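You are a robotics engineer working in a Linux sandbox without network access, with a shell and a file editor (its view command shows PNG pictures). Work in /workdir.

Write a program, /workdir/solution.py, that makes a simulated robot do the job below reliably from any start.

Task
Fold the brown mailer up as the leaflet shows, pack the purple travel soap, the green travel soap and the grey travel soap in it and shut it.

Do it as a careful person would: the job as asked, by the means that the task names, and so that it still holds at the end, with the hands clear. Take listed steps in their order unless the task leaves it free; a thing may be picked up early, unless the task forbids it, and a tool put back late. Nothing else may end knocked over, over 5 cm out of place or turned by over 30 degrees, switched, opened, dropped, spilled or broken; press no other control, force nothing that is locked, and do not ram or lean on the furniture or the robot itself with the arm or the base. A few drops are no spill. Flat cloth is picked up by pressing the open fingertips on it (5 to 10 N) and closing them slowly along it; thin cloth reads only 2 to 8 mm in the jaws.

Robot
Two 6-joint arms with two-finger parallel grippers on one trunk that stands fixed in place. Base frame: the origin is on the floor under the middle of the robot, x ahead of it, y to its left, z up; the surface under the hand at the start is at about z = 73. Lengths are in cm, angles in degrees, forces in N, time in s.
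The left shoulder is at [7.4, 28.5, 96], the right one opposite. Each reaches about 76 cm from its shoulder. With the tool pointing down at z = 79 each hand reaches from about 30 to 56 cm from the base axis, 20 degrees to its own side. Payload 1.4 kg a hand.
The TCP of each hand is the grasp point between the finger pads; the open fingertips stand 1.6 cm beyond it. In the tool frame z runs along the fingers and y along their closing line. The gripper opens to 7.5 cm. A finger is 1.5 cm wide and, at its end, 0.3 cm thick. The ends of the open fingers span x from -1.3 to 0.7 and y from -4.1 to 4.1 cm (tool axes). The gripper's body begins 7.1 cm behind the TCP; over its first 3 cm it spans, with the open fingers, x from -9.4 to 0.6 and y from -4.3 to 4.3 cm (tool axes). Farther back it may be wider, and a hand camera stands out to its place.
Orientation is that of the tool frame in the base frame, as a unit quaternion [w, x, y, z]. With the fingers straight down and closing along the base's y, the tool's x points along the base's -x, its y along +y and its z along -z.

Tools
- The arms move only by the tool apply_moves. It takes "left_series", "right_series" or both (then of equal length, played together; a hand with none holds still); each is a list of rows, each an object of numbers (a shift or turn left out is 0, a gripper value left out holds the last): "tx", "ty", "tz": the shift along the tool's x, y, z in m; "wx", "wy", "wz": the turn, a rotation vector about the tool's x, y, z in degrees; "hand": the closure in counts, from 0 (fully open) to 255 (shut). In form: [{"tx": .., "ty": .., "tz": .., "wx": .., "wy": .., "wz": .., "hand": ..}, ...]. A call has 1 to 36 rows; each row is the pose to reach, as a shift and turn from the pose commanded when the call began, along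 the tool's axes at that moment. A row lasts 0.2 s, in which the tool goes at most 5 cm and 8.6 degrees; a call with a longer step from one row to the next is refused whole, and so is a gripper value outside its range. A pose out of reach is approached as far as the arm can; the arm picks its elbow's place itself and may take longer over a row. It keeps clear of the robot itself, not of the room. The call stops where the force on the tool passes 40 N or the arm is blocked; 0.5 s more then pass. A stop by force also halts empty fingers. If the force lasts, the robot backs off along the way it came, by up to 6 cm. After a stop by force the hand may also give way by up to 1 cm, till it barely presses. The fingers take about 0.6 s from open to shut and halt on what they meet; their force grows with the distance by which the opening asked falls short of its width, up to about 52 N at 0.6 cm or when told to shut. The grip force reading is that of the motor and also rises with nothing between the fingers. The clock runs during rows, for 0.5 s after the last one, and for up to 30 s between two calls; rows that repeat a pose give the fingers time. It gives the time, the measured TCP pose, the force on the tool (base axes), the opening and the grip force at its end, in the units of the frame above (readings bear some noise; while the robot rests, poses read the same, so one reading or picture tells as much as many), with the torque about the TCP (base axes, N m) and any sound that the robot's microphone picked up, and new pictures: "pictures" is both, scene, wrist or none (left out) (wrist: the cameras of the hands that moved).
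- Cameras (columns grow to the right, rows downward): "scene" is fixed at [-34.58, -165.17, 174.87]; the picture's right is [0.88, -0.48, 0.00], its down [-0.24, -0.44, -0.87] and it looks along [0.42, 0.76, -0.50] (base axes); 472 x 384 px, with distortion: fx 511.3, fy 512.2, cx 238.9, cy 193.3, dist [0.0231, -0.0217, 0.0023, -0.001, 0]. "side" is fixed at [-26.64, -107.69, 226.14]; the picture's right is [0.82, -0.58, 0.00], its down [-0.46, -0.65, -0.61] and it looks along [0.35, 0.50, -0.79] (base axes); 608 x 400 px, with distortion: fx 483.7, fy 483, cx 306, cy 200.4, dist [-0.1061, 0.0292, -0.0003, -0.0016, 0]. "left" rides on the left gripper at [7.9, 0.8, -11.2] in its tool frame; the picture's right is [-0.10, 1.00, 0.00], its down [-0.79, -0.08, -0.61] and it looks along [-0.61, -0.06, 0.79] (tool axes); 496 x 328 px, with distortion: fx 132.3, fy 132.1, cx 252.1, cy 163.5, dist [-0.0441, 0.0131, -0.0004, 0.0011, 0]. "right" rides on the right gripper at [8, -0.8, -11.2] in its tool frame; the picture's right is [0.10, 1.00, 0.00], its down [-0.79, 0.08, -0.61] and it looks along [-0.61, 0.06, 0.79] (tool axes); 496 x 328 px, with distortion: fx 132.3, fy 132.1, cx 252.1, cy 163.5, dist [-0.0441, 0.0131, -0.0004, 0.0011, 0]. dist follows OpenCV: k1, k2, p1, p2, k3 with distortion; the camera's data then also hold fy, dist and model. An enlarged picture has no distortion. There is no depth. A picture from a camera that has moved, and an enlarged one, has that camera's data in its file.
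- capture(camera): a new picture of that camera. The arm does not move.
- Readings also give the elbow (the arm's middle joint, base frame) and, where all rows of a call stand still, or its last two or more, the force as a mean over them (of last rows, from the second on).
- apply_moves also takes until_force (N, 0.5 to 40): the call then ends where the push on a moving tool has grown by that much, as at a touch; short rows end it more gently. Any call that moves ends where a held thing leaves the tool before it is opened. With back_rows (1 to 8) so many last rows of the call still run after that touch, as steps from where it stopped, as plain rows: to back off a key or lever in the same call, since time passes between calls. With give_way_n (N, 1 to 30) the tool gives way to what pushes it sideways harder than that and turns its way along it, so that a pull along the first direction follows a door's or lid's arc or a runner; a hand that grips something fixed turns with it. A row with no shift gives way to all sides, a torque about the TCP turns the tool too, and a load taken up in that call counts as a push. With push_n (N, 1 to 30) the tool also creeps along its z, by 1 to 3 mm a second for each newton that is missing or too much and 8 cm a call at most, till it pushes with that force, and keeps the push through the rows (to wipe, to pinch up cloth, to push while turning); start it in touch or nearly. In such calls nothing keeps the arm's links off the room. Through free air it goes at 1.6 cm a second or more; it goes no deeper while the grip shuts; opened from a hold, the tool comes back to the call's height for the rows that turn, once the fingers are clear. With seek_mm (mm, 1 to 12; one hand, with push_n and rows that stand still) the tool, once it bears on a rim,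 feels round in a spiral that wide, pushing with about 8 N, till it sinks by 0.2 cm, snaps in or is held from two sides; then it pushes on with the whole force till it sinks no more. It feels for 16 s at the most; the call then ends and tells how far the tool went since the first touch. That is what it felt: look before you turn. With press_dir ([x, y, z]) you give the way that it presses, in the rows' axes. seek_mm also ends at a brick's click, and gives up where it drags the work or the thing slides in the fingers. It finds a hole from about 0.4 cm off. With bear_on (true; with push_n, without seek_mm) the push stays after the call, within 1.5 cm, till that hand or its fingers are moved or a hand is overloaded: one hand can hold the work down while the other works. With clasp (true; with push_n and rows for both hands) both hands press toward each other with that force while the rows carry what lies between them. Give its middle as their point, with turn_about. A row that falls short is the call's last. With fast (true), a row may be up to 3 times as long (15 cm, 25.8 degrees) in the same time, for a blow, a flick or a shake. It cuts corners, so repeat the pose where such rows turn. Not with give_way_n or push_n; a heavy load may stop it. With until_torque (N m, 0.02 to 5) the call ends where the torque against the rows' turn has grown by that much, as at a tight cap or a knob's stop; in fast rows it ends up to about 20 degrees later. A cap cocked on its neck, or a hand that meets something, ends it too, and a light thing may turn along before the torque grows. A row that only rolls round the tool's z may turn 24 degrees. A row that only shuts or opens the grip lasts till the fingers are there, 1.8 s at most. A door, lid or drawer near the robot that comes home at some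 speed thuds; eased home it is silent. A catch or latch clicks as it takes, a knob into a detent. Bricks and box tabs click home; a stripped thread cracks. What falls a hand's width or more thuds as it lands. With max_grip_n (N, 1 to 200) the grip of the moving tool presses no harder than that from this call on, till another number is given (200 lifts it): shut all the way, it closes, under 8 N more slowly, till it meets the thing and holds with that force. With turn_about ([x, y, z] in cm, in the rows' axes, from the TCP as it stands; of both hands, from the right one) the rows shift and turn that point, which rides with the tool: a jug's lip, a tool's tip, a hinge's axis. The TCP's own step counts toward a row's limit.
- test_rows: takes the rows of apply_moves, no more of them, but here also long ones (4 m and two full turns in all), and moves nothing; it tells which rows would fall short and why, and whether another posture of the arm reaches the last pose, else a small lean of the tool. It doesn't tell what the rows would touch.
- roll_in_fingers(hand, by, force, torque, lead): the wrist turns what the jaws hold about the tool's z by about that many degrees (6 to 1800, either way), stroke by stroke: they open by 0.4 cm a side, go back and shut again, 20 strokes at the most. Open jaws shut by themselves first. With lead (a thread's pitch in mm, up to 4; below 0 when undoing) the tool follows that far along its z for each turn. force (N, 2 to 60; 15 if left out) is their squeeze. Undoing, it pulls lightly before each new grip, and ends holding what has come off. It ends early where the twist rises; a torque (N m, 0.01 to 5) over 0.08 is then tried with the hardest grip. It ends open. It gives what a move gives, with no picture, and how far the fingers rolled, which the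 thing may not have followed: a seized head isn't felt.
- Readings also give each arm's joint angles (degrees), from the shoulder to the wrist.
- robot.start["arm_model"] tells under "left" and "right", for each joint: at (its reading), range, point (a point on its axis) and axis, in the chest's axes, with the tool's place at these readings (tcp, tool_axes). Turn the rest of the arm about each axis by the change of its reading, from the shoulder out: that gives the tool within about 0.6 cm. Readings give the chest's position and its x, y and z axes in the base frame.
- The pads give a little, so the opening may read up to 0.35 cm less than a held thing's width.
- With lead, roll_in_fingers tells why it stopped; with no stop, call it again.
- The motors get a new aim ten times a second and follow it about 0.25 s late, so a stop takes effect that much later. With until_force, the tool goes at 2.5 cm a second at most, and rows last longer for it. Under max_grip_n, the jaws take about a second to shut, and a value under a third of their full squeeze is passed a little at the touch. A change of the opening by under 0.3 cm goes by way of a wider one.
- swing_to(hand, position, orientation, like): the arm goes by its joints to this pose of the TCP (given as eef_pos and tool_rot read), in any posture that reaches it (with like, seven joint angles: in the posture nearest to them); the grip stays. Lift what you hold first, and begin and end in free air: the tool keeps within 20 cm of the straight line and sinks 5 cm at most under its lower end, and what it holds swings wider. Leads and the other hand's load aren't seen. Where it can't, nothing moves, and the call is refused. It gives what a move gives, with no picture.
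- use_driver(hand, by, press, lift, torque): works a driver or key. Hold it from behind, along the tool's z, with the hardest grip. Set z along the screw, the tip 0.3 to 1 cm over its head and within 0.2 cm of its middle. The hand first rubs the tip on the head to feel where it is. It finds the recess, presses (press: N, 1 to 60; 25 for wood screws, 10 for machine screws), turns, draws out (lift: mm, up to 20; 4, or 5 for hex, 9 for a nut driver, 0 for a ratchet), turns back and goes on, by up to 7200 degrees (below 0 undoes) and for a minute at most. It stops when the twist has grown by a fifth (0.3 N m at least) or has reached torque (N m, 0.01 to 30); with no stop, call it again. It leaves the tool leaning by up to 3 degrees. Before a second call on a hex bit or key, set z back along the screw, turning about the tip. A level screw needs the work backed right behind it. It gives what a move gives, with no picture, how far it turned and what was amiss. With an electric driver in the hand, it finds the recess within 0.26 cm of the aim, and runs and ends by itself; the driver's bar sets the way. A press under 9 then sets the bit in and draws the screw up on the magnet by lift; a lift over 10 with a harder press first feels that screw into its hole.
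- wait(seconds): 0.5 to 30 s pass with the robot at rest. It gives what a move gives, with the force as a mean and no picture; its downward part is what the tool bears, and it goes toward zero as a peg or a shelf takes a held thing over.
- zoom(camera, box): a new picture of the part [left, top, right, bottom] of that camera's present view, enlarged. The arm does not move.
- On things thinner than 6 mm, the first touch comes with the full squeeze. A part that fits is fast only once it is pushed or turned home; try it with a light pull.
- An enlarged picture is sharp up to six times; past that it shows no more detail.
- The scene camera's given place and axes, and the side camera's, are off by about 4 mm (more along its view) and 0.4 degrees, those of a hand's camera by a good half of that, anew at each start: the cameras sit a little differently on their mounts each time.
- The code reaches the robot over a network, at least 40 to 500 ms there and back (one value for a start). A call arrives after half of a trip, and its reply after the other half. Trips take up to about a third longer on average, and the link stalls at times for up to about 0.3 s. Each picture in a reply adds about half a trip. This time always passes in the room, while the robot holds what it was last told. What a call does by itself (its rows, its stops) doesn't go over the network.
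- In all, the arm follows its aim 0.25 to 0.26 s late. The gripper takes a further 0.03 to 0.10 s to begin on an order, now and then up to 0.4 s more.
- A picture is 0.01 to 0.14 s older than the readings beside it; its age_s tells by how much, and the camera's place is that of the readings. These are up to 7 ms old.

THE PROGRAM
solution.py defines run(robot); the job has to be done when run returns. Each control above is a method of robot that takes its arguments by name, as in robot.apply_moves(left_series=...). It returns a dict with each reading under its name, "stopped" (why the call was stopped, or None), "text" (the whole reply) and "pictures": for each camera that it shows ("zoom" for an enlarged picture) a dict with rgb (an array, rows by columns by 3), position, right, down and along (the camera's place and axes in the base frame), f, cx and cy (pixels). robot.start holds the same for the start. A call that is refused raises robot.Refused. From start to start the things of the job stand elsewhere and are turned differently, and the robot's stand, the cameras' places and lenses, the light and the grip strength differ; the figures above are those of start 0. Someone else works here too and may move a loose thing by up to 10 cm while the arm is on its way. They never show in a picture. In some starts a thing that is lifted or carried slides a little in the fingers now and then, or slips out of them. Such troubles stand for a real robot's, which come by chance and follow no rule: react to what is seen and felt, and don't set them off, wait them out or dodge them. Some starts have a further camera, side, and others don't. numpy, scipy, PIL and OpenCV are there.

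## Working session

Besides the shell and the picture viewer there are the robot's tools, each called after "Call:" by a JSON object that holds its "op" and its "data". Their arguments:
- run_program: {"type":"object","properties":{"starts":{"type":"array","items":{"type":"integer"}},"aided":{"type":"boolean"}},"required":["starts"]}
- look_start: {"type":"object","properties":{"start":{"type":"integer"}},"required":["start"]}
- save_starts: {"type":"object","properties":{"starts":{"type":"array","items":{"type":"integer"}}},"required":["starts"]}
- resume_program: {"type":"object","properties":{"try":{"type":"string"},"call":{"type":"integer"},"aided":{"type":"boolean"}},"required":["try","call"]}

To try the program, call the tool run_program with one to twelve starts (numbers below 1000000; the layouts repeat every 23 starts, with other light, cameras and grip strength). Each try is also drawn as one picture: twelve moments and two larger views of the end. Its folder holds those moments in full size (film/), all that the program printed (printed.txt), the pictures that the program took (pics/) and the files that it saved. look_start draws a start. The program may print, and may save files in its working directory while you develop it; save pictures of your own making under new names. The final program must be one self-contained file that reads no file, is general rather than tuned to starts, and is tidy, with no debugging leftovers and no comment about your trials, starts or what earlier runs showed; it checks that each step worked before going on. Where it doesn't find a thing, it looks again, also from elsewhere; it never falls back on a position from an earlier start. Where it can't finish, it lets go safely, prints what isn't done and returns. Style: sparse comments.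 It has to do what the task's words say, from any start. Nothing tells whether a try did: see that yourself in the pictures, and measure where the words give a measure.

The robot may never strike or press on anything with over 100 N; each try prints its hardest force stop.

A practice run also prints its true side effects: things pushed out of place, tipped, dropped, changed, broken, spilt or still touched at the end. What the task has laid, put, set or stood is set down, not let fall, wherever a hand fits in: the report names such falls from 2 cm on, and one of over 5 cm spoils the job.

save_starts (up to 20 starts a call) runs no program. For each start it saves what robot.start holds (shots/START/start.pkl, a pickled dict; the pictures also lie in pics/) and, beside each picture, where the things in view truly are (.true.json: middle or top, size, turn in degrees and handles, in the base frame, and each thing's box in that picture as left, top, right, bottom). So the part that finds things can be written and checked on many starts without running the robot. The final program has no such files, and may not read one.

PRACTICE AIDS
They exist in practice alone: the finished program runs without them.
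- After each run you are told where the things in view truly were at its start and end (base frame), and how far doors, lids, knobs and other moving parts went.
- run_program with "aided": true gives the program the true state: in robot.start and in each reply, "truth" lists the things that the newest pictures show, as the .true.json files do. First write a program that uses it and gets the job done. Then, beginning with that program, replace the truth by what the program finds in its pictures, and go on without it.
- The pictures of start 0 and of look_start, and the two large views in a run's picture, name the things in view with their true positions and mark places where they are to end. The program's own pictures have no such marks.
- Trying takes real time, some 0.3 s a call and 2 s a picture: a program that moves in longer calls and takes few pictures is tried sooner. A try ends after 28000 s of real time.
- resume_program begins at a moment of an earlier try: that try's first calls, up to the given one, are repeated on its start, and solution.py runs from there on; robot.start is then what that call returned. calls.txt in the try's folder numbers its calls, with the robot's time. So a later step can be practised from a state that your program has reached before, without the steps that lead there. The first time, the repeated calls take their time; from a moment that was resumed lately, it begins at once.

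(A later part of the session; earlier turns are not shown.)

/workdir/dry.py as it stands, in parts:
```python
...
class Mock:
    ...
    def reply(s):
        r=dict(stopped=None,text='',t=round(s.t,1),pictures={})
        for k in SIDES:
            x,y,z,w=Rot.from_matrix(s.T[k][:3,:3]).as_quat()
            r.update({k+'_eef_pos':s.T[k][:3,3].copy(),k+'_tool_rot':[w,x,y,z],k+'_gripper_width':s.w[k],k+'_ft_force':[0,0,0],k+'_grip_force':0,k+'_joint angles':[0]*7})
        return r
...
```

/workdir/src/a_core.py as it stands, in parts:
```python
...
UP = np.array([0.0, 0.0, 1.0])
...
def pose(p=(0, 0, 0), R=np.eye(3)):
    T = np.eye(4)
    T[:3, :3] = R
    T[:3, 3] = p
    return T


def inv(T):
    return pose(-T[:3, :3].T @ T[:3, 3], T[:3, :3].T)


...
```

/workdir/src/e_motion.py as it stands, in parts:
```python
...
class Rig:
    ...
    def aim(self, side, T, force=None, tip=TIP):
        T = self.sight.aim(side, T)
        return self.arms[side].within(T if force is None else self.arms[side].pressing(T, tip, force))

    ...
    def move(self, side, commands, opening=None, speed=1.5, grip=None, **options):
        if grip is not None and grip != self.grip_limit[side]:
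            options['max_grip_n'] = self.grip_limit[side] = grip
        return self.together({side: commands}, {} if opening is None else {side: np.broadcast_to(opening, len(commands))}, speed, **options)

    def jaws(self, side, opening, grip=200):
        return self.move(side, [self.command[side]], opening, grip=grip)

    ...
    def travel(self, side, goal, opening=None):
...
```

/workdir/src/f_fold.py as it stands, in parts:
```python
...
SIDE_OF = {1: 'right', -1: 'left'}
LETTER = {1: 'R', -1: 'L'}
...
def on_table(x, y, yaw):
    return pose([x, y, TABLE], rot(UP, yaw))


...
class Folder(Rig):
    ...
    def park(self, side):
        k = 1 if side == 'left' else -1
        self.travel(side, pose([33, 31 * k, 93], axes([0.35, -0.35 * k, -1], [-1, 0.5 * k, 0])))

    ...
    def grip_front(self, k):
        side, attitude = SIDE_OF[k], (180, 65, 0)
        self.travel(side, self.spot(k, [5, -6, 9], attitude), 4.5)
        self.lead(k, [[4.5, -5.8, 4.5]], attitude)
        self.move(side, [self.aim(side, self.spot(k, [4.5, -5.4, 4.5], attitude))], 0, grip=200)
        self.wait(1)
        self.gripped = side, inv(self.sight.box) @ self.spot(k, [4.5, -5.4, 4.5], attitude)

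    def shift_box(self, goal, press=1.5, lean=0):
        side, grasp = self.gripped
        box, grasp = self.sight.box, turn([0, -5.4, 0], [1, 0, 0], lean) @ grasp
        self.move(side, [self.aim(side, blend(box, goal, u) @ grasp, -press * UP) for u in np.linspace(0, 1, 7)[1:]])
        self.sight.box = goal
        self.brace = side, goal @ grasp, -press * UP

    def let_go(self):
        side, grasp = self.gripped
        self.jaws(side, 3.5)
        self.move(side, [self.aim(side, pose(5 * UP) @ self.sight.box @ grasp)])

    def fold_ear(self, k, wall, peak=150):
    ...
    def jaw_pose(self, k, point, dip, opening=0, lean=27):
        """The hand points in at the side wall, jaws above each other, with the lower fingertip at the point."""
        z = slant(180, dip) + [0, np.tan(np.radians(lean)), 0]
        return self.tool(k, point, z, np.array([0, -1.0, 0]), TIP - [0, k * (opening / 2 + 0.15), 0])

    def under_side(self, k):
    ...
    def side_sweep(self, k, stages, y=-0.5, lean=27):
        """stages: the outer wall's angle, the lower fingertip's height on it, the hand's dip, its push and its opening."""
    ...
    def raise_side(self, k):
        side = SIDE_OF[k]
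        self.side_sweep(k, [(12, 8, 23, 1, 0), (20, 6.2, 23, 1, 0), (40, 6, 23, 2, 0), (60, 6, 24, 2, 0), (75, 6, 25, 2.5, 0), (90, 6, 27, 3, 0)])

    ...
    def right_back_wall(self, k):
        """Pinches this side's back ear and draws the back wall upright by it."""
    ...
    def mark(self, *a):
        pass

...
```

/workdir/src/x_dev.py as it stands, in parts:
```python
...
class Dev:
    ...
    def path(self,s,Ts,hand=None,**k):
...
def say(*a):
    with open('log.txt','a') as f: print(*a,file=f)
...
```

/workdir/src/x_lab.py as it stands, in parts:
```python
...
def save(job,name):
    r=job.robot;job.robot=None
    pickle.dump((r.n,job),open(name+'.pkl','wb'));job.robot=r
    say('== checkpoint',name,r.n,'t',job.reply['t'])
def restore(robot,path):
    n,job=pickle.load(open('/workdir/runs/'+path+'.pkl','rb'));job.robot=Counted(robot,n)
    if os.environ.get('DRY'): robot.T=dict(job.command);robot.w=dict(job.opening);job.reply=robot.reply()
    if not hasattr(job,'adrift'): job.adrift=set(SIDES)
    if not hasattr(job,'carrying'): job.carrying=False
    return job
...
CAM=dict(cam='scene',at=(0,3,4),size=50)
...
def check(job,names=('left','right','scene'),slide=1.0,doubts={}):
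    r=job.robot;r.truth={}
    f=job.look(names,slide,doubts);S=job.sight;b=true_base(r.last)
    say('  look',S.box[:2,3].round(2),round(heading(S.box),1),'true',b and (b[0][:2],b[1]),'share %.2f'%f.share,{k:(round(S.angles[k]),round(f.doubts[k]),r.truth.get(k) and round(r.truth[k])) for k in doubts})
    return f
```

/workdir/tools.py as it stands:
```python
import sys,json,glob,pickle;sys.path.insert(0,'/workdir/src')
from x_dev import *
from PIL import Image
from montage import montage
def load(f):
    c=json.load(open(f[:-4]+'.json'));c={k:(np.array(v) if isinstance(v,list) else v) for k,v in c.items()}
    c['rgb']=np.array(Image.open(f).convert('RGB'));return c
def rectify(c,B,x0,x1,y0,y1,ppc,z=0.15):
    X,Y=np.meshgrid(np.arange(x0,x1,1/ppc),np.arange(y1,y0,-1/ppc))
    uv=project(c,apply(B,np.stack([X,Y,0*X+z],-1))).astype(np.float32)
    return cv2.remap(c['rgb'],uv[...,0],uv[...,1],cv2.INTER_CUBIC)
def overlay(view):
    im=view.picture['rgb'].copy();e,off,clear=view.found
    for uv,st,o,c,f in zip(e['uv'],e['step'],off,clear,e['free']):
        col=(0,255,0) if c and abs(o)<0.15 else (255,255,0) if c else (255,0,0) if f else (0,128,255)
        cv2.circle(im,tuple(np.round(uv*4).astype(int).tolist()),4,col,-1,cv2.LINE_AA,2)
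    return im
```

```bash
cd /workdir; cat src/f_fold.py src/x_lab.py solution.py; cat show.sh dry.py
```

```text
from e_motion import *

SIDE_OF = {1: 'right', -1: 'left'}
LETTER = {1: 'R', -1: 'L'}


def heading(T):
    return np.degrees(np.arctan2(T[1, 0], T[0, 0]))


def wrap(degrees):
    return (degrees + 180) % 360 - 180


def on_table(x, y, yaw):
    return pose([x, y, TABLE], rot(UP, yaw))


def on_wall(k, angle, x, r, off):
    """A point of the front (k = -1) or back wall: r from its crease, off outside its middle plane."""
    c, s = np.cos(np.radians(angle)), np.sin(np.radians(angle))
    return np.array([x, k * (5.4 + r * c + off * s), CARD / 2 + r * s - off * c])


def slant(azimuth, dip):
    a, d = np.radians([azimuth, dip])
    return np.array([np.cos(a) * np.cos(d), np.sin(a) * np.cos(d), -np.sin(d)])


def facing(k, azimuth, dip, roll):
    """A hand's axes: it points along the slant, and its camera is rolled away from below. k = -1 mirrors it."""
    R = axes(slant(azimuth, dip), slant(azimuth, dip + 90)) @ rot(UP, roll)
    return axes(R[:, 2] * [k, 1, 1], R[:, 0] * [k, 1, 1])


class Folder(Rig):
    """The single folds. Poses are written for the box's right side; k = -1 mirrors them."""

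    def tool(self, k, point, z, x, tip=TIP):
        m = np.array([k, 1, 1])
        return self.sight.box @ tip_at(m * point, axes(m * z, m * x), tip)

    def push(self, k, force):
        return self.sight.box[:3, :3] @ (np.array([k, 1, 1]) * force)

    def park(self, side):
        k = 1 if side == 'left' else -1
        self.travel(side, pose([33, 31 * k, 93], axes([0.35, -0.35 * k, -1], [-1, 0.5 * k, 0])))

    def drag(self, goal, force=6.0):
        """One stroke with a fingertip of each hand on the card."""
        box = self.sight.box
        angle = wrap(heading(goal) - heading(box))
        spots, R = {}, {}
        for side, k in zip(SIDES, (1, -1)):
            spots[side] = apply(inv(box), box[:3, 3] + rot(UP, -angle / 2) @ [0, 11.5 * k, 0.25])
            R[side] = axes([0.45, -0.6 * k, -1], [-1, 0, 0])
            self.travel(side, tip_at(apply(box, spots[side]) + 2.5 * UP, R[side]), 0)

        def play(stages, speed=1.2):
            return self.together({s: [self.aim(s, tip_at(p, R[s]), f) for p, f in stages(s)] for s in SIDES}, speed=speed)

        def tips():
            return {s: apply(self.where(s), TIP) * [1, 1, 0] + (TABLE + 0.25) * UP for s in SIDES}

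        play(lambda s: [(apply(box, spots[s]) + h * UP, -f * force * UP) for h, f in ((0, 0), (0, 1))], 0.4)
        spots = {s: apply(inv(box), p) for s, p in tips().items()}
        count = 2 + int(max(gap(box, goal)[0], abs(angle) / 5) / 1.0)
        play(lambda s: [(apply(blend(box, goal, u), spots[s]), -force * UP) for u in np.linspace(0, 1, count)])
        lead = {s: np.zeros(3) for s in SIDES}
        for _ in range(4):
            miss = {s: apply(goal, spots[s]) - p for s, p in tips().items()}
            self.note('miss', [m.round(2) for m in miss.values()])
            if max(map(np.linalg.norm, miss.values())) < 0.4:
                break
            play(lambda s: [(apply(goal, spots[s]) + lead[s] + u * miss[s], -force * UP) for u in (0.33, 0.67, 1)])
            lead = {s: lead[s] + miss[s] for s in SIDES}
        now = tips()
        play(lambda s: [(apply(goal, spots[s]) + lead[s] + u * (now[s] - apply(goal, spots[s]) - lead[s]), -force * UP)
                        for u in (0.3, 0.6, 1)] + [(now[s] + h * UP, -f * force * UP) for h, f in ((0, 0.5), (0, 0), (1.5, 0), (4, 0))])
        self.sight.box = goal

    def carry(self, side, grasp, goal):
        self.travel(side, pose(6 * UP) @ grasp, OPEN)
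        self.move(side, [self.aim(side, grasp)])
        self.jaws(side, 0, grip=15)
        self.move(side, [self.aim(side, pose(5 * UP) @ T) for T in (grasp, goal)] + [self.aim(side, goal)], speed=3)
        self.jaws(side, OPEN)
        self.move(side, [self.aim(side, pose(6 * UP) @ goal)])

    def pry(self, x, last, dwell):
        """One fingertip pins the front crease; the other grips the wall's edge and lifts it by friction."""
        arm, flat = self.arms['right'], self.sight.angles['front'] < 8
        level, share = (-2.2, 0.3) if flat else (2, 1)
        axis, out = -self.sight.box[:3, 0], -self.sight.box[:3, 1]

        def tip(which=1.0):
            return np.array([0.55, -which * (self.width('right') / 2 + 0.1), 1.5])

        def jaws_at(height):
            R = rot([-1, 0, 0], level)
            return self.tool(1, [x, -5.55 if flat else -5.3, height], R @ [-0.5, 0, -1], R @ [1, 0, 0], [0.55, -3.85, 1.5])

        def bear(T, which, force=20):
            return arm.within(arm.pressing(T, tip(which), -force * UP))

        def state(tag):
            self.note(tag, self.tip_in_box('right', tip()).round(2), self.tip_in_box('right', tip(-1)).round(2), self.width('right'))

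        self.travel('right', jaws_at(2.5 if flat else 5), OPEN)
        self.look(['right'], 0.7, {'front': 3})
        self.settle('right', jaws_at(1.3))
        self.move('right', [pose(-UP) @ self.command['right'], bear(self.sight.aim('right', jaws_at(0.1)), share)], speed=0.45)
        for left in (2, 1, 0):
            for _ in range(2 * flat):
                self.move('right', [bear(self.reading('right'), share)])
            self.jaws('right', 5.0, grip=10)
            state('shut')
            short = OPEN - self.width('right')
            if not (flat and left and 0.42 < short < 1.8):
                break
            T = self.reading('right')
            raised, step = turn(apply(T, tip(-1)), axis, -4) @ T, pose(-out * short / 2)
            self.move('right', [bear(raised, -1, 14), bear(step @ raised, -1, 14)], [5.0, OPEN], speed=0.8)
            self.move('right', [bear(step @ T, share)], speed=0.8)
        T = self.reading('right')
        self.move('right', [bear(turn(apply(T, tip()), axis, a) @ T, 1) for a in np.r_[0:6:2, np.linspace(10, last, 7)]], speed=1.3)
        held = self.width('right') > 5.5 and not self.reply['stopped']
        state('HELD' if held else 'LOST')
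        self.mark('rolled')
        if held and dwell:
            self.wait(dwell)
        self.jaws('right', OPEN)
        T = self.reading('right')
        self.move('right', [T, pose(2 * UP) @ T, pose(6 * UP - 3 * T[:3, 2]) @ T])
        return held

    def spot(self, k, point, attitude, tip=TIP):
        return self.sight.box @ tip_at(np.array([k, 1, 1]) * point, facing(k, *attitude), tip)

    def lead(self, k, path, attitude, force=(0, 0, 0), speed=1.2, **options):
        """Leads the fingertips through points of the box's frame."""
        side = SIDE_OF[k]
        attitude, force = np.broadcast_to(attitude, (len(path), 3)), np.broadcast_to(force, (len(path), 3))
        return self.move(side, [self.aim(side, self.spot(k, p, a), self.push(k, f)) for p, a, f in zip(path, attitude, force)],
                         speed=speed, **options)

    def hold(self, k, spot, attitude, force, height=1.0):
        point = np.array([*spot, CARD])
        back = -slant(*attitude[:2])
        self.travel(SIDE_OF[k], self.spot(k, point + height * UP + 3 * back, attitude), 0)
        self.lead(k, [point + height * UP], attitude)
        self.lead(k, [point - 0.2 * UP, point], attitude, [0 * UP, -force * UP], 0.5)
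        self.held = k, point, attitude
        self.brace = SIDE_OF[k], self.spot(k, point, attitude), -force * UP

    def unhold(self):
        k, point, attitude = self.held
        self.lead(k, [point, point + UP - 5 * slant(*attitude[:2])], attitude)

    def tip_in_box(self, side, tip=TIP):
        return apply(inv(self.sight.box) @ self.where(side), tip)

    def press(self, side, stages, speed=1.2, openings=None):
        """Leads one hand through poses at which it exerts forces, while the holding hand bears against them."""
        holder, T, force = self.brace
        return self.together({side: [self.aim(side, P, f) for P, f in stages],
                              holder: [self.aim(holder, T, force - f * [1, 1, 0]) for _, f in stages]},
                             {} if openings is None else {side: openings}, speed)

    def bend(self, side, stage, angles, dwell, limit=16):
        """Folds a panel against a load that is learnt on the way. stage(angle) gives pose, normal and expected load."""
        extra = 0.0
        for i, angle in enumerate(np.r_[angles, [angles[-1]] * 4]):
            T, normal, load = stage(angle)
            self.press(side, [(T, normal * (load + extra))])
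            lag = (apply(T, TIP) - apply(self.where(side), TIP)) @ normal
            self.note(round(angle), self.tip_in_box(side).round(1), round(lag, 2), round(load + extra, 1), self.tip_in_box(other(side)).round(1))
            if i % 3 == 2:
                self.mark('%d' % angle)
            if angle == angles[-1] and lag < 0.2:
                break
            give = normal @ np.linalg.solve(self.arms[side].stiffness(T, TIP), normal)
            extra = np.clip(extra + np.clip(0.7 * lag / give, -2, 2), -load, limit - load)
        self.wait(dwell)
        self.mark('peak')
        back = [stage(a) for a in np.linspace(angle, 0.6 * angle - 15, 9)]
        self.press(side, [(T, n * (load + extra) * max(0, 1 - i / 6)) for i, (T, n, _) in enumerate(back)])

    def wall_stage(self, k, wall, x, attitudes):
        def stage(angle):
            attitude = [np.interp(angle, list(attitudes), v) for v in zip(*attitudes.values())]
            normal = self.push(k, on_wall(wall, angle, 0, 0, 0) - on_wall(wall, angle, 0, 0, 1))
            return self.spot(k, on_wall(wall, angle, x, 6.1, 0.35), attitude), normal, 2 + angle / 25
        return stage

    def under_lid(self):
        rest, presser, rod = self.sight.angles['front'], (85, 66, 0), (75 - heading(self.sight.box), 18, 90)
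        arc = [on_wall(-1, a, 0, 5.3, -0.25) for a in np.linspace(rest + 8, 0, 7)]
        self.travel('right', self.spot(1, [4, 32, 3], rod), 0)
        self.travel('left', self.spot(-1, arc[0] + 4 * UP, presser), 0)
        self.lead(-1, arc[:1], presser)
        self.lead(-1, arc, presser, np.outer(np.linspace(0, 4, 7), -UP), 0.3)
        self.lead(1, [[1.5, 15.5, 2.2]], rod)
        self.mark('under', 'right')
        self.lead(-1, arc[::-1] + [arc[0] + 3 * UP], presser, speed=0.8)
        self.hold(-1, (-1, -1.5), (90, 52, 90), 17, 3)
        self.mark('holding', 'left')

    def finish_front(self):
        self.hold(1, (5.5, 3.9), (140, 66, -42), 10)
        stage = self.wall_stage(-1, -1, -2.5, {30: (100, 19, 90), 95: (100, 21, 90), 148: (105, 30, 90)})
        start = self.sight.angles['front']
        self.travel('left', pose(-3 * self.sight.box[:3, 1]) @ stage(start - 6)[0], 0)
        self.bend('left', stage, np.linspace(start - 6, 152, 11), 12)
        self.lead(-1, [[-3.9, -12, 8]], (90, 30, 90))
        self.mark('front')
        self.lead(1, [[5.5, 3.9, CARD], [5.5, 3, 4], [6, 1, 11]], self.held[2])

    def grip_front(self, k):
        side, attitude = SIDE_OF[k], (180, 65, 0)
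        self.travel(side, self.spot(k, [5, -6, 9], attitude), 4.5)
        self.lead(k, [[4.5, -5.8, 4.5]], attitude)
        self.move(side, [self.aim(side, self.spot(k, [4.5, -5.4, 4.5], attitude))], 0, grip=200)
        self.wait(1)
        self.gripped = side, inv(self.sight.box) @ self.spot(k, [4.5, -5.4, 4.5], attitude)

    def shift_box(self, goal, press=1.5, lean=0):
        side, grasp = self.gripped
        box, grasp = self.sight.box, turn([0, -5.4, 0], [1, 0, 0], lean) @ grasp
        self.move(side, [self.aim(side, blend(box, goal, u) @ grasp, -press * UP) for u in np.linspace(0, 1, 7)[1:]])
        self.sight.box = goal
        self.brace = side, goal @ grasp, -press * UP

    def let_go(self):
        side, grasp = self.gripped
        self.jaws(side, 3.5)
        self.move(side, [self.aim(side, pose(5 * UP) @ self.sight.box @ grasp)])

    def fold_ear(self, k, wall, peak=150):
        angle = self.sight.angles['back' if wall > 0 else 'front']
        attitude = (188, 27, 90) if wall > 0 else (172, 27, 90)

        def point(a, r=3.8, off=0.6):
            c, s = np.cos(np.radians(a)), np.sin(np.radians(a))
            return on_wall(wall, angle, 10 + r * c + off * s, 1.3, off * c - r * s)

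        def stage(a, load):
            return self.spot(k, point(a), attitude), self.push(k, unit(point(a, off=0) - point(a))) * load

        self.travel(SIDE_OF[k], self.spot(k, point(0, 7, 2.5), attitude), 0)
        self.lead(k, [point(0, 3.8, 2), point(0)], attitude)
        self.press(SIDE_OF[k], [stage(a, min(2.5, a / 20)) for a in np.linspace(0, peak, 12)])
        self.wait(3)
        self.mark('ear peak', SIDE_OF[k])
        self.press(SIDE_OF[k], [stage(a, 0) for a in (110, 90, 70)])
        self.lead(k, [point(40, 5.5), point(30, 8)], attitude)

    def jaw_pose(self, k, point, dip, opening=0, lean=27):
        """The hand points in at the side wall, jaws above each other, with the lower fingertip at the point."""
        z = slant(180, dip) + [0, np.tan(np.radians(lean)), 0]
        return self.tool(k, point, z, np.array([0, -1.0, 0]), TIP - [0, k * (opening / 2 + 0.15), 0])

    def under_side(self, k):
        side, flat = SIDE_OF[k], self.sight.box
        self.travel(side, self.jaw_pose(k, [29, -3.5, 1.5], 24), 0)
        self.shift_box(flat @ turn([-k * 10.33, 0, 0], [0, -k, 0], 16), 0)
        tilted, self.sight.box = self.sight.box, flat
        self.mark('tilt')
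        self.move(side, [self.aim(side, self.jaw_pose(k, [21, -2, 1.3], 23))])
        self.sight.box = tilted
        self.shift_box(flat, 9, 8)
        self.mark('lowered', side)

    def side_sweep(self, k, stages, y=-0.5, lean=27):
        """stages: the outer wall's angle, the lower fingertip's height on it, the hand's dip, its push and its opening."""
        poses = []
        for angle, r, dip, load, opening in stages:
            c, s = np.cos(np.radians(angle)), np.sin(np.radians(angle))
            poses.append((self.jaw_pose(k, [10.33 + r * c + 0.3 * s, y, 0.15 + r * s - 0.3 * c], dip, opening, lean),
                          self.push(k, [-s * load, 0, c * load])))
        self.press(SIDE_OF[k], poses, openings=[s[-1] for s in stages])
        self.mark(str(stages[-1]), SIDE_OF[k])

    def raise_side(self, k):
        side = SIDE_OF[k]
        self.side_sweep(k, [(12, 8, 23, 1, 0), (20, 6.2, 23, 1, 0), (40, 6, 23, 2, 0), (60, 6, 24, 2, 0), (75, 6, 25, 2.5, 0), (90, 6, 27, 3, 0)])

    def lock_side(self, k):
        side = SIDE_OF[k]
        self.travel(side, self.jaw_pose(k, [20, -1, 3], 24, 6), 6)
        self.side_sweep(k, [(30, 5.5, 24, 0, 6), (45, 5.5, 24, 0.5, 6), (60, 5.5, 24, 1, 6), (75, 5.5, 26, 1.5, 6), (90, 5.5, 30, 2, 6)])
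        self.side_sweep(k, [(90, 5.5, 45, 2, 6), (90, 5.5, 65, 2, 6)])

    def right_back_wall(self, k):
        """Pinches this side's back ear and draws the back wall upright by it."""
        side, angle = SIDE_OF[k], self.sight.angles['back']

        def pinch(x, r=2.5):
            return self.jaw_pose(k, on_wall(1, angle, x + 0.15, r, -3.0), 90, 0, 12)

        self.travel(side, pinch(11, 9), 4.5)
        self.move(side, [self.aim(side, T) for T in (pinch(11), pinch(10))], [4.5, 2])
        self.jaws(side, 0)
        self.mark('pinched', side)
        box = self.sight.box
        T = box @ turn([0, 5.4, 0], [1, 0, 0], 87 - angle) @ inv(box) @ pinch(10)
        self.move(side, [self.aim(side, T)])
        self.brace = side, T, 0 * UP
        self.mark('back', side)

    def mark(self, *a):
        pass

    def note(self, *a):
        pass
import pickle,json,os
from e_motion import *
from x_dev import say,true_angles,true_base,SHORT
from c_vis0 import true_box
class Counted:
    def __init__(s,robot,n=0): s.r=robot;s.n=n;s.start=robot.start;s.Refused=robot.Refused;s.truth={};s.loud=True
    def __getattr__(s,k):
        f=getattr(s.r,k)
        def g(**kw):
            s.n+=1;r=f(**kw)
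            extra=[l for l in r['text'].split('\n') if l and not l.startswith(('t:','stops so far','left_','right_','chest','left joints allow','right joints allow'))]
            if k!='zoom' and k!='capture' and (extra or r['stopped']): say('   !',s.n,k,r['stopped'],extra)
            s.last=r
            if r.get('truth'): s.truth.update(true_angles(r));s.things=r['truth']
            return r
        return g
def save(job,name):
    r=job.robot;job.robot=None
    pickle.dump((r.n,job),open(name+'.pkl','wb'));job.robot=r
    say('== checkpoint',name,r.n,'t',job.reply['t'])
def restore(robot,path):
    n,job=pickle.load(open('/workdir/runs/'+path+'.pkl','rb'));job.robot=Counted(robot,n)
    if os.environ.get('DRY'): robot.T=dict(job.command);robot.w=dict(job.opening);job.reply=robot.reply()
    if not hasattr(job,'adrift'): job.adrift=set(SIDES)
    if not hasattr(job,'carrying'): job.carrying=False
    return job
def yaw_of(B): return np.degrees(np.arctan2(B[1,0],B[0,0]))
def snap(job,tag,cam='scene',at=(0,3,4),size=50,keys=None):
    r=job.robot;r.truth={}
    P=apply(job.sight.box,np.array(at)+np.array([[1,0,0],[-1,0,0],[0,1,0],[0,-1,0],[0,0,.6],[0,0,-.3]])*size*0.4)
    v=job.picture(cam,P)
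    if v is not None:
        os.makedirs('snaps',exist_ok=True)
        im=v.picture['rgb'].copy();cv2.putText(im,'%d %s'%(r.n,tag),(4,16),0,0.55,(255,255,0),1,cv2.LINE_AA)
        cv2.imwrite('snaps/%04d.png'%r.n,im[...,::-1])
    b=true_base(r.last)
    say('#',r.n,tag,b and (b[0][:2],b[0][2],b[1],b[2]),{k:round(v) for k,v in r.truth.items() if abs(v)>0.6 and (not keys or k in keys)})
def tipinfo(job,side,tip=TIP):
    B=job.sight.box
    return 'tip',apply(inv(B)@job.where(side),tip).round(2),'F',(B[:3,:3].T@job.arms[side].exerted(job.command[side],job.reading(side),tip)).round(1),'w',job.width(side)
def sync(job,cams=('scene','side')):
    """Takes box pose and fold angles from the truth."""
    for c in cams:
        if c in job.fixed:
            r=job.robot.capture(camera=c)
            if true_base(r): job.sight.box=true_box(r['truth'])
            job.sight.angles.update(true_angles(r))
from f_fold import *
CAM=dict(cam='scene',at=(0,3,4),size=50)
def _mark(job,tag,side=None,tip=TIP):
    snap(job,tag,**CAM)
    if side: say('     ',*tipinfo(job,side,tip))
Folder.mark=_mark
Folder.note=lambda j,*a: say('     ',*a)

def closeup(job,side,tag,tip,size=9,keys=None):
    r=job.robot;r.truth={}
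    P=apply(job.where(side),np.array(tip)+np.array([[1,0,0],[-1,0,0],[0,1,0],[0,-1,0]])*size*0.2)
    v=job.picture(side,P);os.makedirs('snaps',exist_ok=True)
    im=v.picture['rgb'].copy();im=(255*(im/255.)**.7).astype(np.uint8);cv2.putText(im,'%s'%(tag),(4,36),0,0.7,(255,255,0),2,cv2.LINE_AA)
    cv2.imwrite('snaps/%04d.png'%r.n,im[...,::-1])
    say('#',r.n,tag,{k:round(v) for k,v in r.truth.items() if abs(v)>0.6 and (not keys or k in keys)},*tipinfo(job,side,tip),job.reply[side+'_grip_force'])
def check(job,names=('left','right','scene'),slide=1.0,doubts={}):
    r=job.robot;r.truth={}
    f=job.look(names,slide,doubts);S=job.sight;b=true_base(r.last)
    say('  look',S.box[:2,3].round(2),round(heading(S.box),1),'true',b and (b[0][:2],b[1]),'share %.2f'%f.share,{k:(round(S.angles[k]),round(f.doubts[k]),r.truth.get(k) and round(r.truth[k])) for k in doubts})
    return f
import sys
sys.path.insert(0,'/workdir/src')
from x_lab import *
DRY=os.environ.get('DRY')
CAM.update(cam='scene',at=(9,0,5),size=16)
def run(robot):
    j=restore(robot,'065_start14/half');S=j.sight
    j.side_sweep(1,[(90,5.5,78,2,6.6),(90,4.3,90,1,6.2),(90,3,90,0,5.2),(90,2,90,0,3.9)],1.0,32)
    j.side_sweep(1,[(90,1.5,90,0,2.4),(90,1.3,90,0,1.6)],1.5,36)
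    j.jaws('right',0,grip=6)
    def bear(f,w=None):
        j.move('right',[j.aim('right',j.jaw_pose(1,[10.33,1.5,1.1],90,0.4,36),-f*UP,np.array([0.6,0,-7.1]))],w);j.mark('f%d'%f,'right');say(j.robot.truth.get('topR'),j.robot.truth.get('innerR'),j.reply['right_ft_force'])
    bear(20);bear(20,1.6);bear(28,1.6);j.wait(3);bear(0,1.6)
    j.jaws('right',3);j.mark('3','right')
    j.jaws('left',3);j.move('left',[pose(8*UP)@j.command['left']]);j.mark('left free')
    S.angles.update(outerR=90,topR=85,innerR=95,ear_bR=90,ear_fR=90,ear_bL=64)
    check(j,doubts={'back':5,'lid':5,'front':8})
    save(j,'lockedR')
#!/bin/bash
d=$(ls -d /workdir/runs/*/ | sort | tail -1); echo $d; cat $d/log.txt | cut -c1-${C:-240} | tail -${N:-40}; tail -${P:-12} $d/printed.txt
rm -f /workdir/v.png; python3 /workdir/montage.py ${1:-4} ${2:-0.8} $(ls $d/snaps/*.png | tail -${M:-12} | head -${H:-99})
"""Dry run of solution.py on an ideal kinematic robot without pictures."""
import sys,os,pickle,json,runpy,time
sys.path.insert(0,'/workdir/src')
from a_core import *
class Mock:
    class Refused(Exception): pass
    def __init__(s,n):
        s.start=pickle.load(open(f'/workdir/shots/{n}/start.pkl','rb'))
        s.start['truth']=json.load(open(f'/workdir/shots/{n}/pics/000_scene.true.json'))['things']
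        s.T={k:read_pose(s.start,k) for k in SIDES};s.w={k:7.5 for k in SIDES};s.t=0;s.A={k:Arm(s.start,k) for k in SIDES}
    def reply(s):
        r=dict(stopped=None,text='',t=round(s.t,1),pictures={})
        for k in SIDES:
            x,y,z,w=Rot.from_matrix(s.T[k][:3,:3]).as_quat()
            r.update({k+'_eef_pos':s.T[k][:3,3].copy(),k+'_tool_rot':[w,x,y,z],k+'_gripper_width':s.w[k],k+'_ft_force':[0,0,0],k+'_grip_force':0,k+'_joint angles':[0]*7})
        return r
    def apply_moves(s,**kw):
        txt=''
        for k in SIDES:
            rows=kw.get(k+'_series')
            if not rows: continue
            assert len(rows)<=36;T0=last=s.T[k];low=99
            for r in rows:
                T=T0@pose(100*np.array([r['tx'],r['ty'],r['tz']]),Rot.from_rotvec([r['wx'],r['wy'],r['wz']],degrees=True).as_matrix())
                d,a=gap(last,T);assert d<=5 and a<=8.6,(d,a);last=T
                q,m,_=s.A[k].solve(T)
                if m<low: low,ql=m,q
            if low<3: txt+='MARGIN %s %.1f %s'%(k,low,ql.round())
            s.T[k]=T;s.w[k]=round(7.5*(1-r['hand']/255),2);n=len(rows)
        s.t+=.5+.2*n;r=s.reply();r['text']=txt;return r
    def swing_to(s,**k): return s.reply()
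    def wait(s,seconds): s.t+=seconds;return s.reply()
    def capture(s,camera): return dict(stopped=None,text='',pictures={camera:s.start['pictures'][camera]})
    def zoom(s,camera,box):
        p=dict(s.start['pictures'][camera]);p['rgb']=p['rgb']*0
        if camera in SIDES:
            D=s.T[camera]@inv(read_pose(s.start,camera));p['position']=apply(D,p['position'])
            for k in ('right','down','along'): p[k]=D[:3,:3]@p[k]
        return dict(stopped=None,text='',pictures={'zoom':p})
if __name__=='__main__':
    os.system('rm -rf /tmp/dry;mkdir -p /tmp/dry');os.chdir('/tmp/dry');os.environ['DRY']='1'
    Arm.pressing=lambda s,T,p,f:T
    m=Mock(int(sys.argv[1]));import x_lab;x_lab.MOCK=m;t=time.time()
    try: runpy.run_path('/workdir/solution.py')['run'](m)
    finally: os.system("grep -v '^#' log.txt | grep -E '!|==' | cut -c1-200 | tail -30");print('robot time',round(m.t),'cpu',round(time.time()-t))
```

View /workdir/start0/pics/000_side.png

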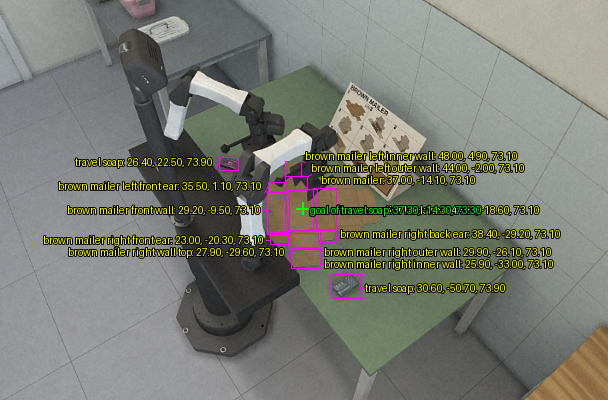

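```bash
cd /workdir; cat src/x_dev.py | head -60; cat lay.py; python3 lay.py 2>&1 | head -30; cat design.py | head -60; ls runs | tail -5; ls runs/070_start14 runs/070_start14/snaps; tail -20 runs/070_start14/log.txt | cut -c1-250
```

```text
from a_core import *
def rows(C,Ts,hand=None):
    out=[]
    for T in Ts:
        D=inv(C)@T; w=rotvec(D[:3,:3]); t=D[:3,3]/100
        r=dict(tx=t[0],ty=t[1],tz=t[2],wx=w[0],wy=w[1],wz=w[2])
        if hand is not None: r['hand']=hand
        out.append({k:float(v) for k,v in r.items()})
    return out
def project(cam,P):
    d=np.asarray(P,float)-cam['position']
    x=d@cam['right']/(d@cam['along']);y=d@cam['down']/(d@cam['along'])
    k1,k2,p1,p2,k3=cam.get('dist',np.zeros(5));r2=x*x+y*y;g=1+k1*r2+k2*r2*r2+k3*r2**3
    return np.stack([cam['cx']+cam['f']*(x*g+2*p1*x*y+p2*(r2+2*x*x)),cam['cy']+cam.get('fy',cam['f'])*(y*g+p1*(r2+2*y*y)+2*p2*x*y)],-1)
class Dev:
    def __init__(s,robot,cams=None):
        s.robot=robot; s.C={k:read_pose(robot.start,k) for k in SIDES}; s.last=robot.start
        s.cams=cams or robot.start['pictures']
    def go(self,s,T,hand=None,v=3,w=7,**k):
        C=self.C
        d,a=gap(C[s],T); n=int(max(d/v,a/w))+1
        return self.path(s,[blend(C[s],T,(i+1)/n) for i in range(n)],hand,**k)
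    def path(self,s,Ts,hand=None,**k):
        C=self.C;T=Ts[-1]
        r=self.robot.apply_moves(**{s+'_series':rows(C[s],Ts,hand)},**k)
        C[s]=T;self.last=r
        import pickle
        with open('moves.pkl','ab') as f: pickle.dump((s,T,{k:v for k,v in r.items() if k!='pictures'}),f)
        M=read_pose(r,s)
        if 'now the measured' in r['text'] or 'out of reach' in r['text']: C[s]=M
        extra=[l for l in r['text'].split('\n') if not l.startswith(('t:','left_','right_','chest','left joints allow','right joints allow'))]
        say(s,T[:3,3].round(2),'err',(M[:3,3]-T[:3,3]).round(2),rotvec(M[:3,:3]@T[:3,:3].T).round(1),r[s+'_ft_force'],r[s+'_gripper_width'],r['stopped'],r['t'],extra)
        return r
    def look(s,cam,P,size):
        c=s.cams[cam];uv=project(c,P);h,w=c['rgb'].shape[:2] if 'rgb' in c else c['shape']
        a=size*c['f']/np.linalg.norm(P-c['position'])/2;b=a*h/w
        u=np.clip(uv[0],a,w-a);v=np.clip(uv[1],b,h-b)
        return s.robot.zoom(camera=cam,box=[int(round(x)) for x in (u-a,v-b,u+a,v+b)])
np.set_printoptions(suppress=True,linewidth=200)
def say(*a):
    with open('log.txt','a') as f: print(*a,file=f)
SHORT={'front wall':'front','back wall':'back','lid':'lid','tuck flap':'tuck'}
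for _s,_k in (('left','L'),('right','R')):
    SHORT.update({_s+' outer wall':'outer'+_k,_s+' wall top':'top'+_k,_s+' inner wall':'inner'+_k,_s+' front ear':'ear_f'+_k,_s+' back ear':'ear_b'+_k,_s+' lid wing':'wing'+_k})
def true_angles(r):
    return {SHORT[t['name'][13:]]:t['now'] for t in r.get('truth',[]) if 'now' in t}
def true_base(r):
    m=[t for t in r.get('truth',[]) if t['name']=='brown mailer']
    return m and (m[0]['centre'],m[0]['yaw'],m[0]['tilt'])
from tools import *
from c_vis0 import *
import os
ims=[];labs=[]
for s in range(23):
    best=None
    for t in (s,s+23):
        for cam in ('scene','side','left','right'):
            f=f'shots/{t}/pics/000_{cam}.png'
            if not os.path.exists(f): continue
            c=load(f);c['f']=c.get('f',c.get('fx'))
            X,Y=np.meshgrid(np.arange(-70,70,.4),np.arange(105,-5,-.4))
            P=np.stack([Y,-X,0*X+73],-1)
            uv=project(c,P).astype(np.float32);uv[(P-c['position'])@c['along']<3]=-5
            im=cv2.remap(c['rgb'],uv[...,0],uv[...,1],cv2.INTER_LINEAR)
            g=(im[...,1].astype(int)-im[...,0]>8)&(im[...,1].astype(int)-im[...,2]>8)
            sc=g.sum()*(1 if cam in('scene','side') else .5)*(1+.5*abs(c['along'][2]))
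            if best is None or sc>best[0]: best=(sc,im,t,cam)
    im=best[1].copy();B=true_box(json.load(open(glob.glob(f'shots/{s}/pics/000_scene.true.json')[0]))['things'])
    px=lambda P:np.round(np.c_[(-P[:,1]+70)/.4,(105-P[:,0])/.4]).astype(np.int32)
    for n,(_,_,_,poly) in PANELS.items(): cv2.polylines(im,[px(apply(B,np.c_[poly,0*poly[:,0]]))],True,(255,255,0),1)
    for b in ((6,30),(6,-30),(40,0)): cv2.circle(im,tuple(px(np.array([b]))[0].tolist()),3,(255,0,0),-1)
    ims.append(im);labs.append('%d %s %.0f %.0f yaw %.0f'%(s,best[3],B[0,3],B[1,3],np.degrees(np.arctan2(B[1,0],B[0,0]))))
montage(ims,'v.png',5,1,labs)
from tools import *
from c_shape import *
import itertools
st=pickle.load(open('/workdir/shots/14/start.pkl','rb'));A={s:Arm(st,s) for s in SIDES}
SHELF=(np.array([-10,-40,80.5]),np.array([15.5,40,86.5]))
def BOX(x0,y0=0,yaw=0): return pose([x0,y0,73],rot(UP,yaw-90))
def at(p,R,tp=(0.15,0,1.5)): return pose(p,R)@pose(-np.array(tp))
def ev(side,B,T,w,ang={},skip=(),other=None,tipz=-0.5):
    S,m=arm_spheres(A[side],B@T,w);n=len(hand_spheres(round(float(w),1)))
    far=np.r_[hand_spheres(round(float(w),1))[:,2]<tipz,np.ones(len(S)-n,bool)]
    o=dict(joint=m/5,table=(S[far,2]-S[far,3]).min()-73,shelf=block_distance(S[:-3],*SHELF).min())
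    F=panel_frames({**FLAT,**ang})
    for k in PANELS:
        if F[k][2,2]>0.99 and abs(F[k][2,3])<0.5: continue
        if k+'!' in skip: continue
        d=panel_distance(S,B@F[k],PANELS[k][3]);o[k]=d[far].min() if k in skip else d.min()
    if other is not None: o['other']=mutual_distance(S,other)+1
    return o
def worst(os_):
    o={}
    for x in os_:
        for k,v in x.items(): o[k]=min(o.get(k,99),v)
    return o
def fmt(o,lim=2.5): return ' '.join('%s %.1f'%(k,v) for k,v in sorted(o.items(),key=lambda t:t[1]) if v<lim or k=='joint')
def zdir(az,inc): return np.array([np.cos(np.radians(az))*np.cos(np.radians(inc)),np.sin(np.radians(az))*np.cos(np.radians(inc)),-np.sin(np.radians(inc))])
066_start14
067_start14
068_start14
069_start14
070_start14
runs/070_start14:
calls.txt
film
film.png
lockedR.pkl
log.txt
pics
printed.txt
snaps
solution.py

runs/070_start14/snaps:
0330.png
0332.png
0335.png
0337.png
0339.png
0342.png
0344.png
0347.png
# 332 (90, 1.3, 90, 0, 1.6) ([42.3, 1.0], 73.2, -86.0, 0) {'outerR': 90, 'innerR': 105, 'ear_bL': 88, 'ear_bR': 90, 'ear_fR': 89, 'topR': 69, 'ear_fL': 70, 'wingL': 1, 'back': 87}
      tip [9.66 1.84 2.12] F [-0.6  1.3 -3.5] w 1.58
# 335 f20 ([42.3, 1.0], 73.2, -86.0, 0) {'outerR': 90, 'innerR': 102, 'ear_bL': 88, 'ear_bR': 90, 'ear_fR': 90, 'topR': 78, 'ear_fL': 70, 'wingL': 1, 'back': 87}
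      tip [10.06  1.64  1.4 ] F [ -0.2   4.4 -20.7] w 0.94
78.1 102.2 [-1.5, -0.2, 21.5]
   ! 336 apply_moves None ['heard: click, click']
# 337 f20 ([42.3, 0.9], 73.1, -85.0, 0) {'innerR': 99, 'outerR': 90, 'ear_bL': 87, 'ear_bR': 90, 'ear_fR': 90, 'topR': 80, 'ear_fL': 70, 'wingL': 1, 'back': 87}
      tip [9.86 1.61 1.36] F [  0.1   4.3 -20.3] w 1.63
80.5 98.8 [-1.9, 0.7, 20.4]
# 339 f28 ([42.3, 0.9], 73.1, -85.0, 0) {'innerR': 98, 'outerR': 90, 'ear_bL': 87, 'ear_bR': 90, 'ear_fR': 90, 'topR': 82, 'ear_fL': 70, 'wingL': 1, 'back': 87}
      tip [10.01  1.33  1.14] F [  0.3   4.9 -24.1] w 1.63
81.9 97.5 [-1.2, 0.5, 22.6]
# 342 f0 ([42.3, 0.9], 73.1, -85.0, 0) {'innerR': 95, 'outerR': 90, 'ear_bL': 87, 'ear_bR': 90, 'ear_fR': 90, 'topR': 84, 'ear_fL': 69, 'wingL': 1, 'back': 87}
      tip [9.75 1.86 1.59] F [-0.1  0.3 -1.9] w 1.63
84.5 94.9 [-1.3, -0.9, 1.2]
# 344 3 ([42.3, 0.9], 73.1, -85.0, 0) {'innerR': 95, 'outerR': 90, 'ear_bL': 87, 'ear_bR': 90, 'ear_fR': 90, 'topR': 84, 'ear_fL': 69, 'wingL': 1, 'back': 87}
      tip [9.73 1.86 1.58] F [-0.1  0.3 -1.9] w 3.02
# 347 left free ([42.3, 0.9], 73.2, -86.0, 0) {'innerR': 95, 'outerR': 90, 'ear_bR': 90, 'ear_fR': 90, 'topR': 84, 'wingL': 1, 'ear_bL': 64, 'ear_fL': 69, 'back': 87, 'front': 83, 'wingR': 1}
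  look [42.39  0.84] -85.5 true ([42.3, 0.9], -86.0) share 0.90 {'back': (88, 1, 87), 'lid': (-13, 1, None), 'front': (85, 5, 83)}
== checkpoint lockedR 350 t 578.6
```

```bash
cd /workdir; cat runs/059_start14/solution.py | tail -12; cat runs/060_start14/solution.py | tail -14;  cat runs/065_start14/solution.py | tail -12; grep -E '^#|look' runs/060_start14/log.txt | cut -c1-220
```

```text
from x_lab import *
DRY=os.environ.get('DRY')
CAM.update(cam='side',at=(-8,0,4),size=36)
def run(robot):
    j=restore(robot,'058_start14/walls');S=j.sight
    j.grip_front(1);j.shift_box(on_table(41,-1,-90));check(j,doubts={'back':5,'lid':5,'front':8})
    save(j,'turned')
    j.fold_ear(-1,-1);S.angles['ear_fL']=70
    j.fold_ear(-1,1);S.angles['ear_bL']=70;j.mark('ears')
    save(j,'earsL')
    j.roll_side(-1)
    save(j,'sideL')
DRY=os.environ.get('DRY')
CAM.update(cam='scene',at=(9,0,5),size=30)
def run(robot):
    j=restore(robot,'059_start14/earsL');S=j.sight
    j.let_go();j.park('right');check(j,doubts={'back':5,'lid':5,'front':8,'ear_fL':10,'ear_bL':10})
    j.grip_front(-1);j.shift_box(on_table(41,1,-90),6);check(j,doubts={'back':5,'lid':5,'front':8})
    save(j,'swapped')
    j.fold_ear(1,-1);S.angles['ear_fR']=80
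    j.fold_ear(1,1);S.angles['ear_bR']=70;j.mark('ears')
    save(j,'ears')
    j.under_side(1)
    save(j,'under')
    j.roll_side(1)
    save(j,'sideR')
sys.path.insert(0,'/workdir/src')
from x_lab import *
DRY=os.environ.get('DRY')
CAM.update(cam='scene',at=(7,2,6),size=22)
def run(robot):
    j=restore(robot,'063_start14/upright');S=j.sight
    j.lock_side(1)
    save(j,'half')
    j.side_sweep(1,[(90,6.3,55,1,4),(90,6.4,50,1,2.0)])
    for f in (6,14,22):
        j.press('right',[(j.jaw_pose(1,[10.63,-.5,6.4],50,2.0),-f*UP)]);j.mark('f%d'%f,'right');j.robot.capture(camera='side');say(j.robot.truth)
    closeup(j,'right','pressed',TIP,20);closeup(j,'left','pressed',TIP,60)
  look [41.49 -0.57] -90.4 true ([41.4, -0.6], -90.0) share 0.90 {'back': (72, 1, 71), 'lid': (-13, 1, -12), 'front': (84, 0, 84), 'ear_fL': (70, 5, 70), 'ear_bL': (67, 7, 64)}
  look [41.13  0.15] -90.6 true ([41.1, -0.1], -91.0) share 0.93 {'back': (71, 1, 70), 'lid': (-12, 1, -12), 'front': (89, 0, 89)}
# 283 ear peak ([41.2, 0.5], 73.2, -90.0, 0) {'ear_fR': 154, 'front': 89, 'ear_fL': 70, 'ear_bR': -1, 'ear_bL': 64, 'back': 71}
# 290 ear peak ([41.5, 1.1], 73.2, -87.0, 0) {'ear_bR': 120, 'front': 89, 'ear_fL': 70, 'ear_fR': 88, 'back': 69, 'wingR': 3, 'ear_bL': 64}
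# 293 ears ([41.4, 1.0], 73.1, -88.0, 0) {'front': 89, 'ear_fL': 70, 'ear_bR': 68, 'ear_fR': 88, 'ear_bL': 64, 'back': 71, 'wingR': 1}
# 296 tilt ([41.2, 0.7], 75.9, -89.0, 14) {'front': 88, 'ear_fL': 70, 'outerL': 14, 'ear_bL': 64, 'back': 71, 'ear_fR': 88, 'lid': -12}
# 299 lowered ([40.9, 0.7], 73.1, -90.0, 0) {'innerR': 6, 'topR': 6, 'front': 82, 'ear_fL': 70, 'outerR': 10, 'ear_bL': 64, 'ear_fR': 88, 'back': 71, 'ear_bR': 68}
# 301 40 ([40.9, 1.0], 73.1, -89.0, 0) {'outerR': 38, 'front': 83, 'ear_fL': 70, 'ear_fR': 88, 'ear_bR': 68, 'ear_bL': 64, 'back': 71}
# 303 90 ([40.9, 0.9], 73.2, -89.0, 0) {'outerR': 84, 'ear_fR': 88, 'front': 83, 'ear_fL': 70, 'ear_bR': 87, 'ear_bL': 64, 'wingR': 1, 'back': 67}
# 306 45 5.8 ([41.3, 1.3], 73.2, -87.0, 0) {'topR': 8, 'outerR': 91, 'ear_fR': 107, 'front': 91, 'ear_fL': 70, 'ear_bR': 91, 'ear_bL': 64, 'back': 67, 'wingR': 1}
# 308 78 6.0 ([41.4, 1.8], 73.1, -86.0, 0) {'topR': 53, 'front': 91, 'ear_fL': 70, 'outerR': 91, 'innerR': 2, 'ear_fR': 114, 'ear_bR': 92, 'ear_bL': 64, 'wingR': 1, 'back': 67}
# 310 90 3.5 ([41.4, 1.8], 73.1, -86.0, 0) {'topR': 61, 'innerR': 2, 'front': 91, 'ear_fL': 70, 'outerR': 91, 'ear_fR': 106, 'ear_bR': 93, 'ear_bL': 64, 'wingR': 1, 'back': 67}
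# 312 near ([41.4, 1.8], 73.1, -86.0, 0) {'topR': 65, 'innerR': 2, 'outerR': 90, 'front': 91, 'ear_fL': 70, 'ear_bR': 93, 'ear_fR': 96, 'wingR': 1, 'ear_bL': 64, 'back': 67}
# 315 shut ([41.4, 1.8], 73.1, -86.0, 0) {'topR': 66, 'innerR': 2, 'outerR': 90, 'front': 91, 'ear_fL': 70, 'ear_bR': 92, 'ear_fR': 90, 'wingR': 1, 'ear_bL': 64, 'back': 67}
# 318 open ([41.3, 1.7], 73.1, -87.0, 0) {'innerR': 1, 'topR': 37, 'front': 91, 'ear_fL': 70, 'ear_fR': 89, 'outerR': 80, 'ear_bR': 85, 'ear_bL': 64, 'back': 67, 'wingR': 1}
```

```bash
cd /workdir; python3 - <<'E'
import re
p='src/f_fold.py';s=open(p).read()
s=s.replace("""    def grip_front(self, k):
        side, attitude = SIDE_OF[k], (180, 65, 0)""","""    def grip_front(self, k, dip=65):
        side, attitude = SIDE_OF[k], (180, dip, 0)""")
a=s.index("    def lock_side(self, k):");b=s.index("    def right_back_wall")
s=s[:a]+'''    def leave_side(self, k):
        self.side_sweep(k, [(70, 6, 25, 1.5, 0), (50, 6, 23, 0.5, 0), (35, 7, 23, 0, 0)])
        self.move(SIDE_OF[k], [self.aim(SIDE_OF[k], self.jaw_pose(k, [23, -1, 4], 24))], speed=3)
        self.sight.angles['outer' + LETTER[k]] = 48

    def lock_side(self, k):
        """Rolls the inner wall over between the open jaws, then presses the top down till the tabs click."""
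        side = SIDE_OF[k]
        self.travel(side, self.jaw_pose(k, [23, -1, 3], 24, 6), 6)
        self.side_sweep(k, [(25, 7, 24, 0, 6), (45, 5.5, 24, 0.5, 6), (60, 5.5, 24, 1, 6), (75, 5.5, 26, 1.5, 6), (90, 5.5, 30, 2, 6)])
        self.side_sweep(k, [(90, 5.5, 45, 2, 6), (90, 5.5, 65, 2, 6)])
        self.side_sweep(k, [(90, 5.5, 78, 2, 6.6), (90, 4.3, 90, 1, 6.2), (90, 3, 90, 0, 5.2), (90, 2, 90, 0, 3.9)], 1.0, 32)
        self.side_sweep(k, [(90, 1.5, 90, 0, 2.4), (90, 1.3, 90, 0, 1.6)], 1.5, 36)
        self.jaws(side, 0, grip=6)
        seat, heard = self.jaw_pose(k, [10.33, 1.5, 1.1], 90, 0.4, 36), ''
        for force, opening in ((20, 0), (20, 1.6), (26, 1.6), (0, 1.6)):
            self.move(side, [self.aim(side, seat, -force * UP, PALM)], opening)
            heard += self.reply['text']
            self.mark('f%d' % force, side)
        self.sight.angles.update({'outer' + LETTER[k]: 90, 'top' + LETTER[k]: 85, 'inner' + LETTER[k]: 95,
                                  'ear_f' + LETTER[k]: 90, 'ear_b' + LETTER[k]: 90})
        return heard.count('click')

    def clamp_side(self, k):
        side, T = SIDE_OF[k], self.jaw_pose(k, [10.33, 1.5, 3.5], 90, 0.7, 25)
        self.move(side, [self.aim(side, T)])
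        self.jaws(side, 0, grip=30)
        self.gripped = side, inv(self.sight.box) @ T
        self.brace = side, T, -3 * UP

'''+s[b:]
s=s.replace("LETTER = {1: 'R', -1: 'L'}\n","LETTER = {1: 'R', -1: 'L'}\nPALM = np.array([0.6, 0, -7.1])\n")
open(p,'w').write(s)
E
cat > solution.py <<'E'
import sys
sys.path.insert(0,'/workdir/src')
from x_lab import *
DRY=os.environ.get('DRY')
CAM.update(cam='scene',at=(0,2,5),size=40)
W={'back':5,'lid':5,'front':8}
def run(robot):
    j=restore(robot,'059_start14/turned');S=j.sight
    j.shift_box(on_table(41,-1,-90),6)
    j.fold_ear(-1,-1);S.angles['ear_fL']=85
    j.fold_ear(-1,1);S.angles['ear_bL']=66;j.mark('ears')
    j.let_go();j.park('right');check(j,doubts={**W,'ear_fL':10,'ear_bL':10})
    j.grip_front(-1);j.shift_box(on_table(41,1,-90),6);check(j,doubts=W)
    j.fold_ear(1,-1);S.angles['ear_fR']=85
    j.fold_ear(1,1);S.angles['ear_bR']=66;j.mark('ears')
    save(j,'ears')
    j.under_side(1);j.raise_side(1);j.leave_side(1)
    j.let_go();j.park('left');check(j,doubts={**W,'outerR':10})
    save(j,'outerR')
    j.grip_front(1,78);j.shift_box(on_table(41,-1,-90),6);check(j,doubts=W)
    j.under_side(-1);j.raise_side(-1);j.leave_side(-1)
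    j.let_go();check(j,doubts={**W,'outerR':10,'outerL':10})
    save(j,'outerL')
    j.right_back_wall(1);S.angles['back']=87;check(j,doubts={**W,'outerR':10,'outerL':10})
    save(j,'pinched')
    say(j.lock_side(-1));j.clamp_side(-1)
    j.jaws('right',3);j.move('right',[pose(8*UP)@j.command['right']]);check(j,doubts={**W,'outerR':10})
    save(j,'lockedL')
    say(j.lock_side(1));j.clamp_side(1);check(j,doubts=W)
    save(j,'locked')
E
python3 dry.py 14
```

```text
   ! 256 apply_moves None ['MARGIN left 1.8 [  2.  87.  36.  75. 152.  21.]']
   ! 287 apply_moves None ['MARGIN right 1.4 [ -2.  87.  34.  77.  28. -20.]']
== checkpoint ears 294 t 78.6
== checkpoint outerR 311 t 98.6
== checkpoint outerL 337 t 127.9
== checkpoint pinched 347 t 134.8
== checkpoint lockedL 373 t 152.3
== checkpoint locked 397 t 173.4
robot time 173 cpu 7
```

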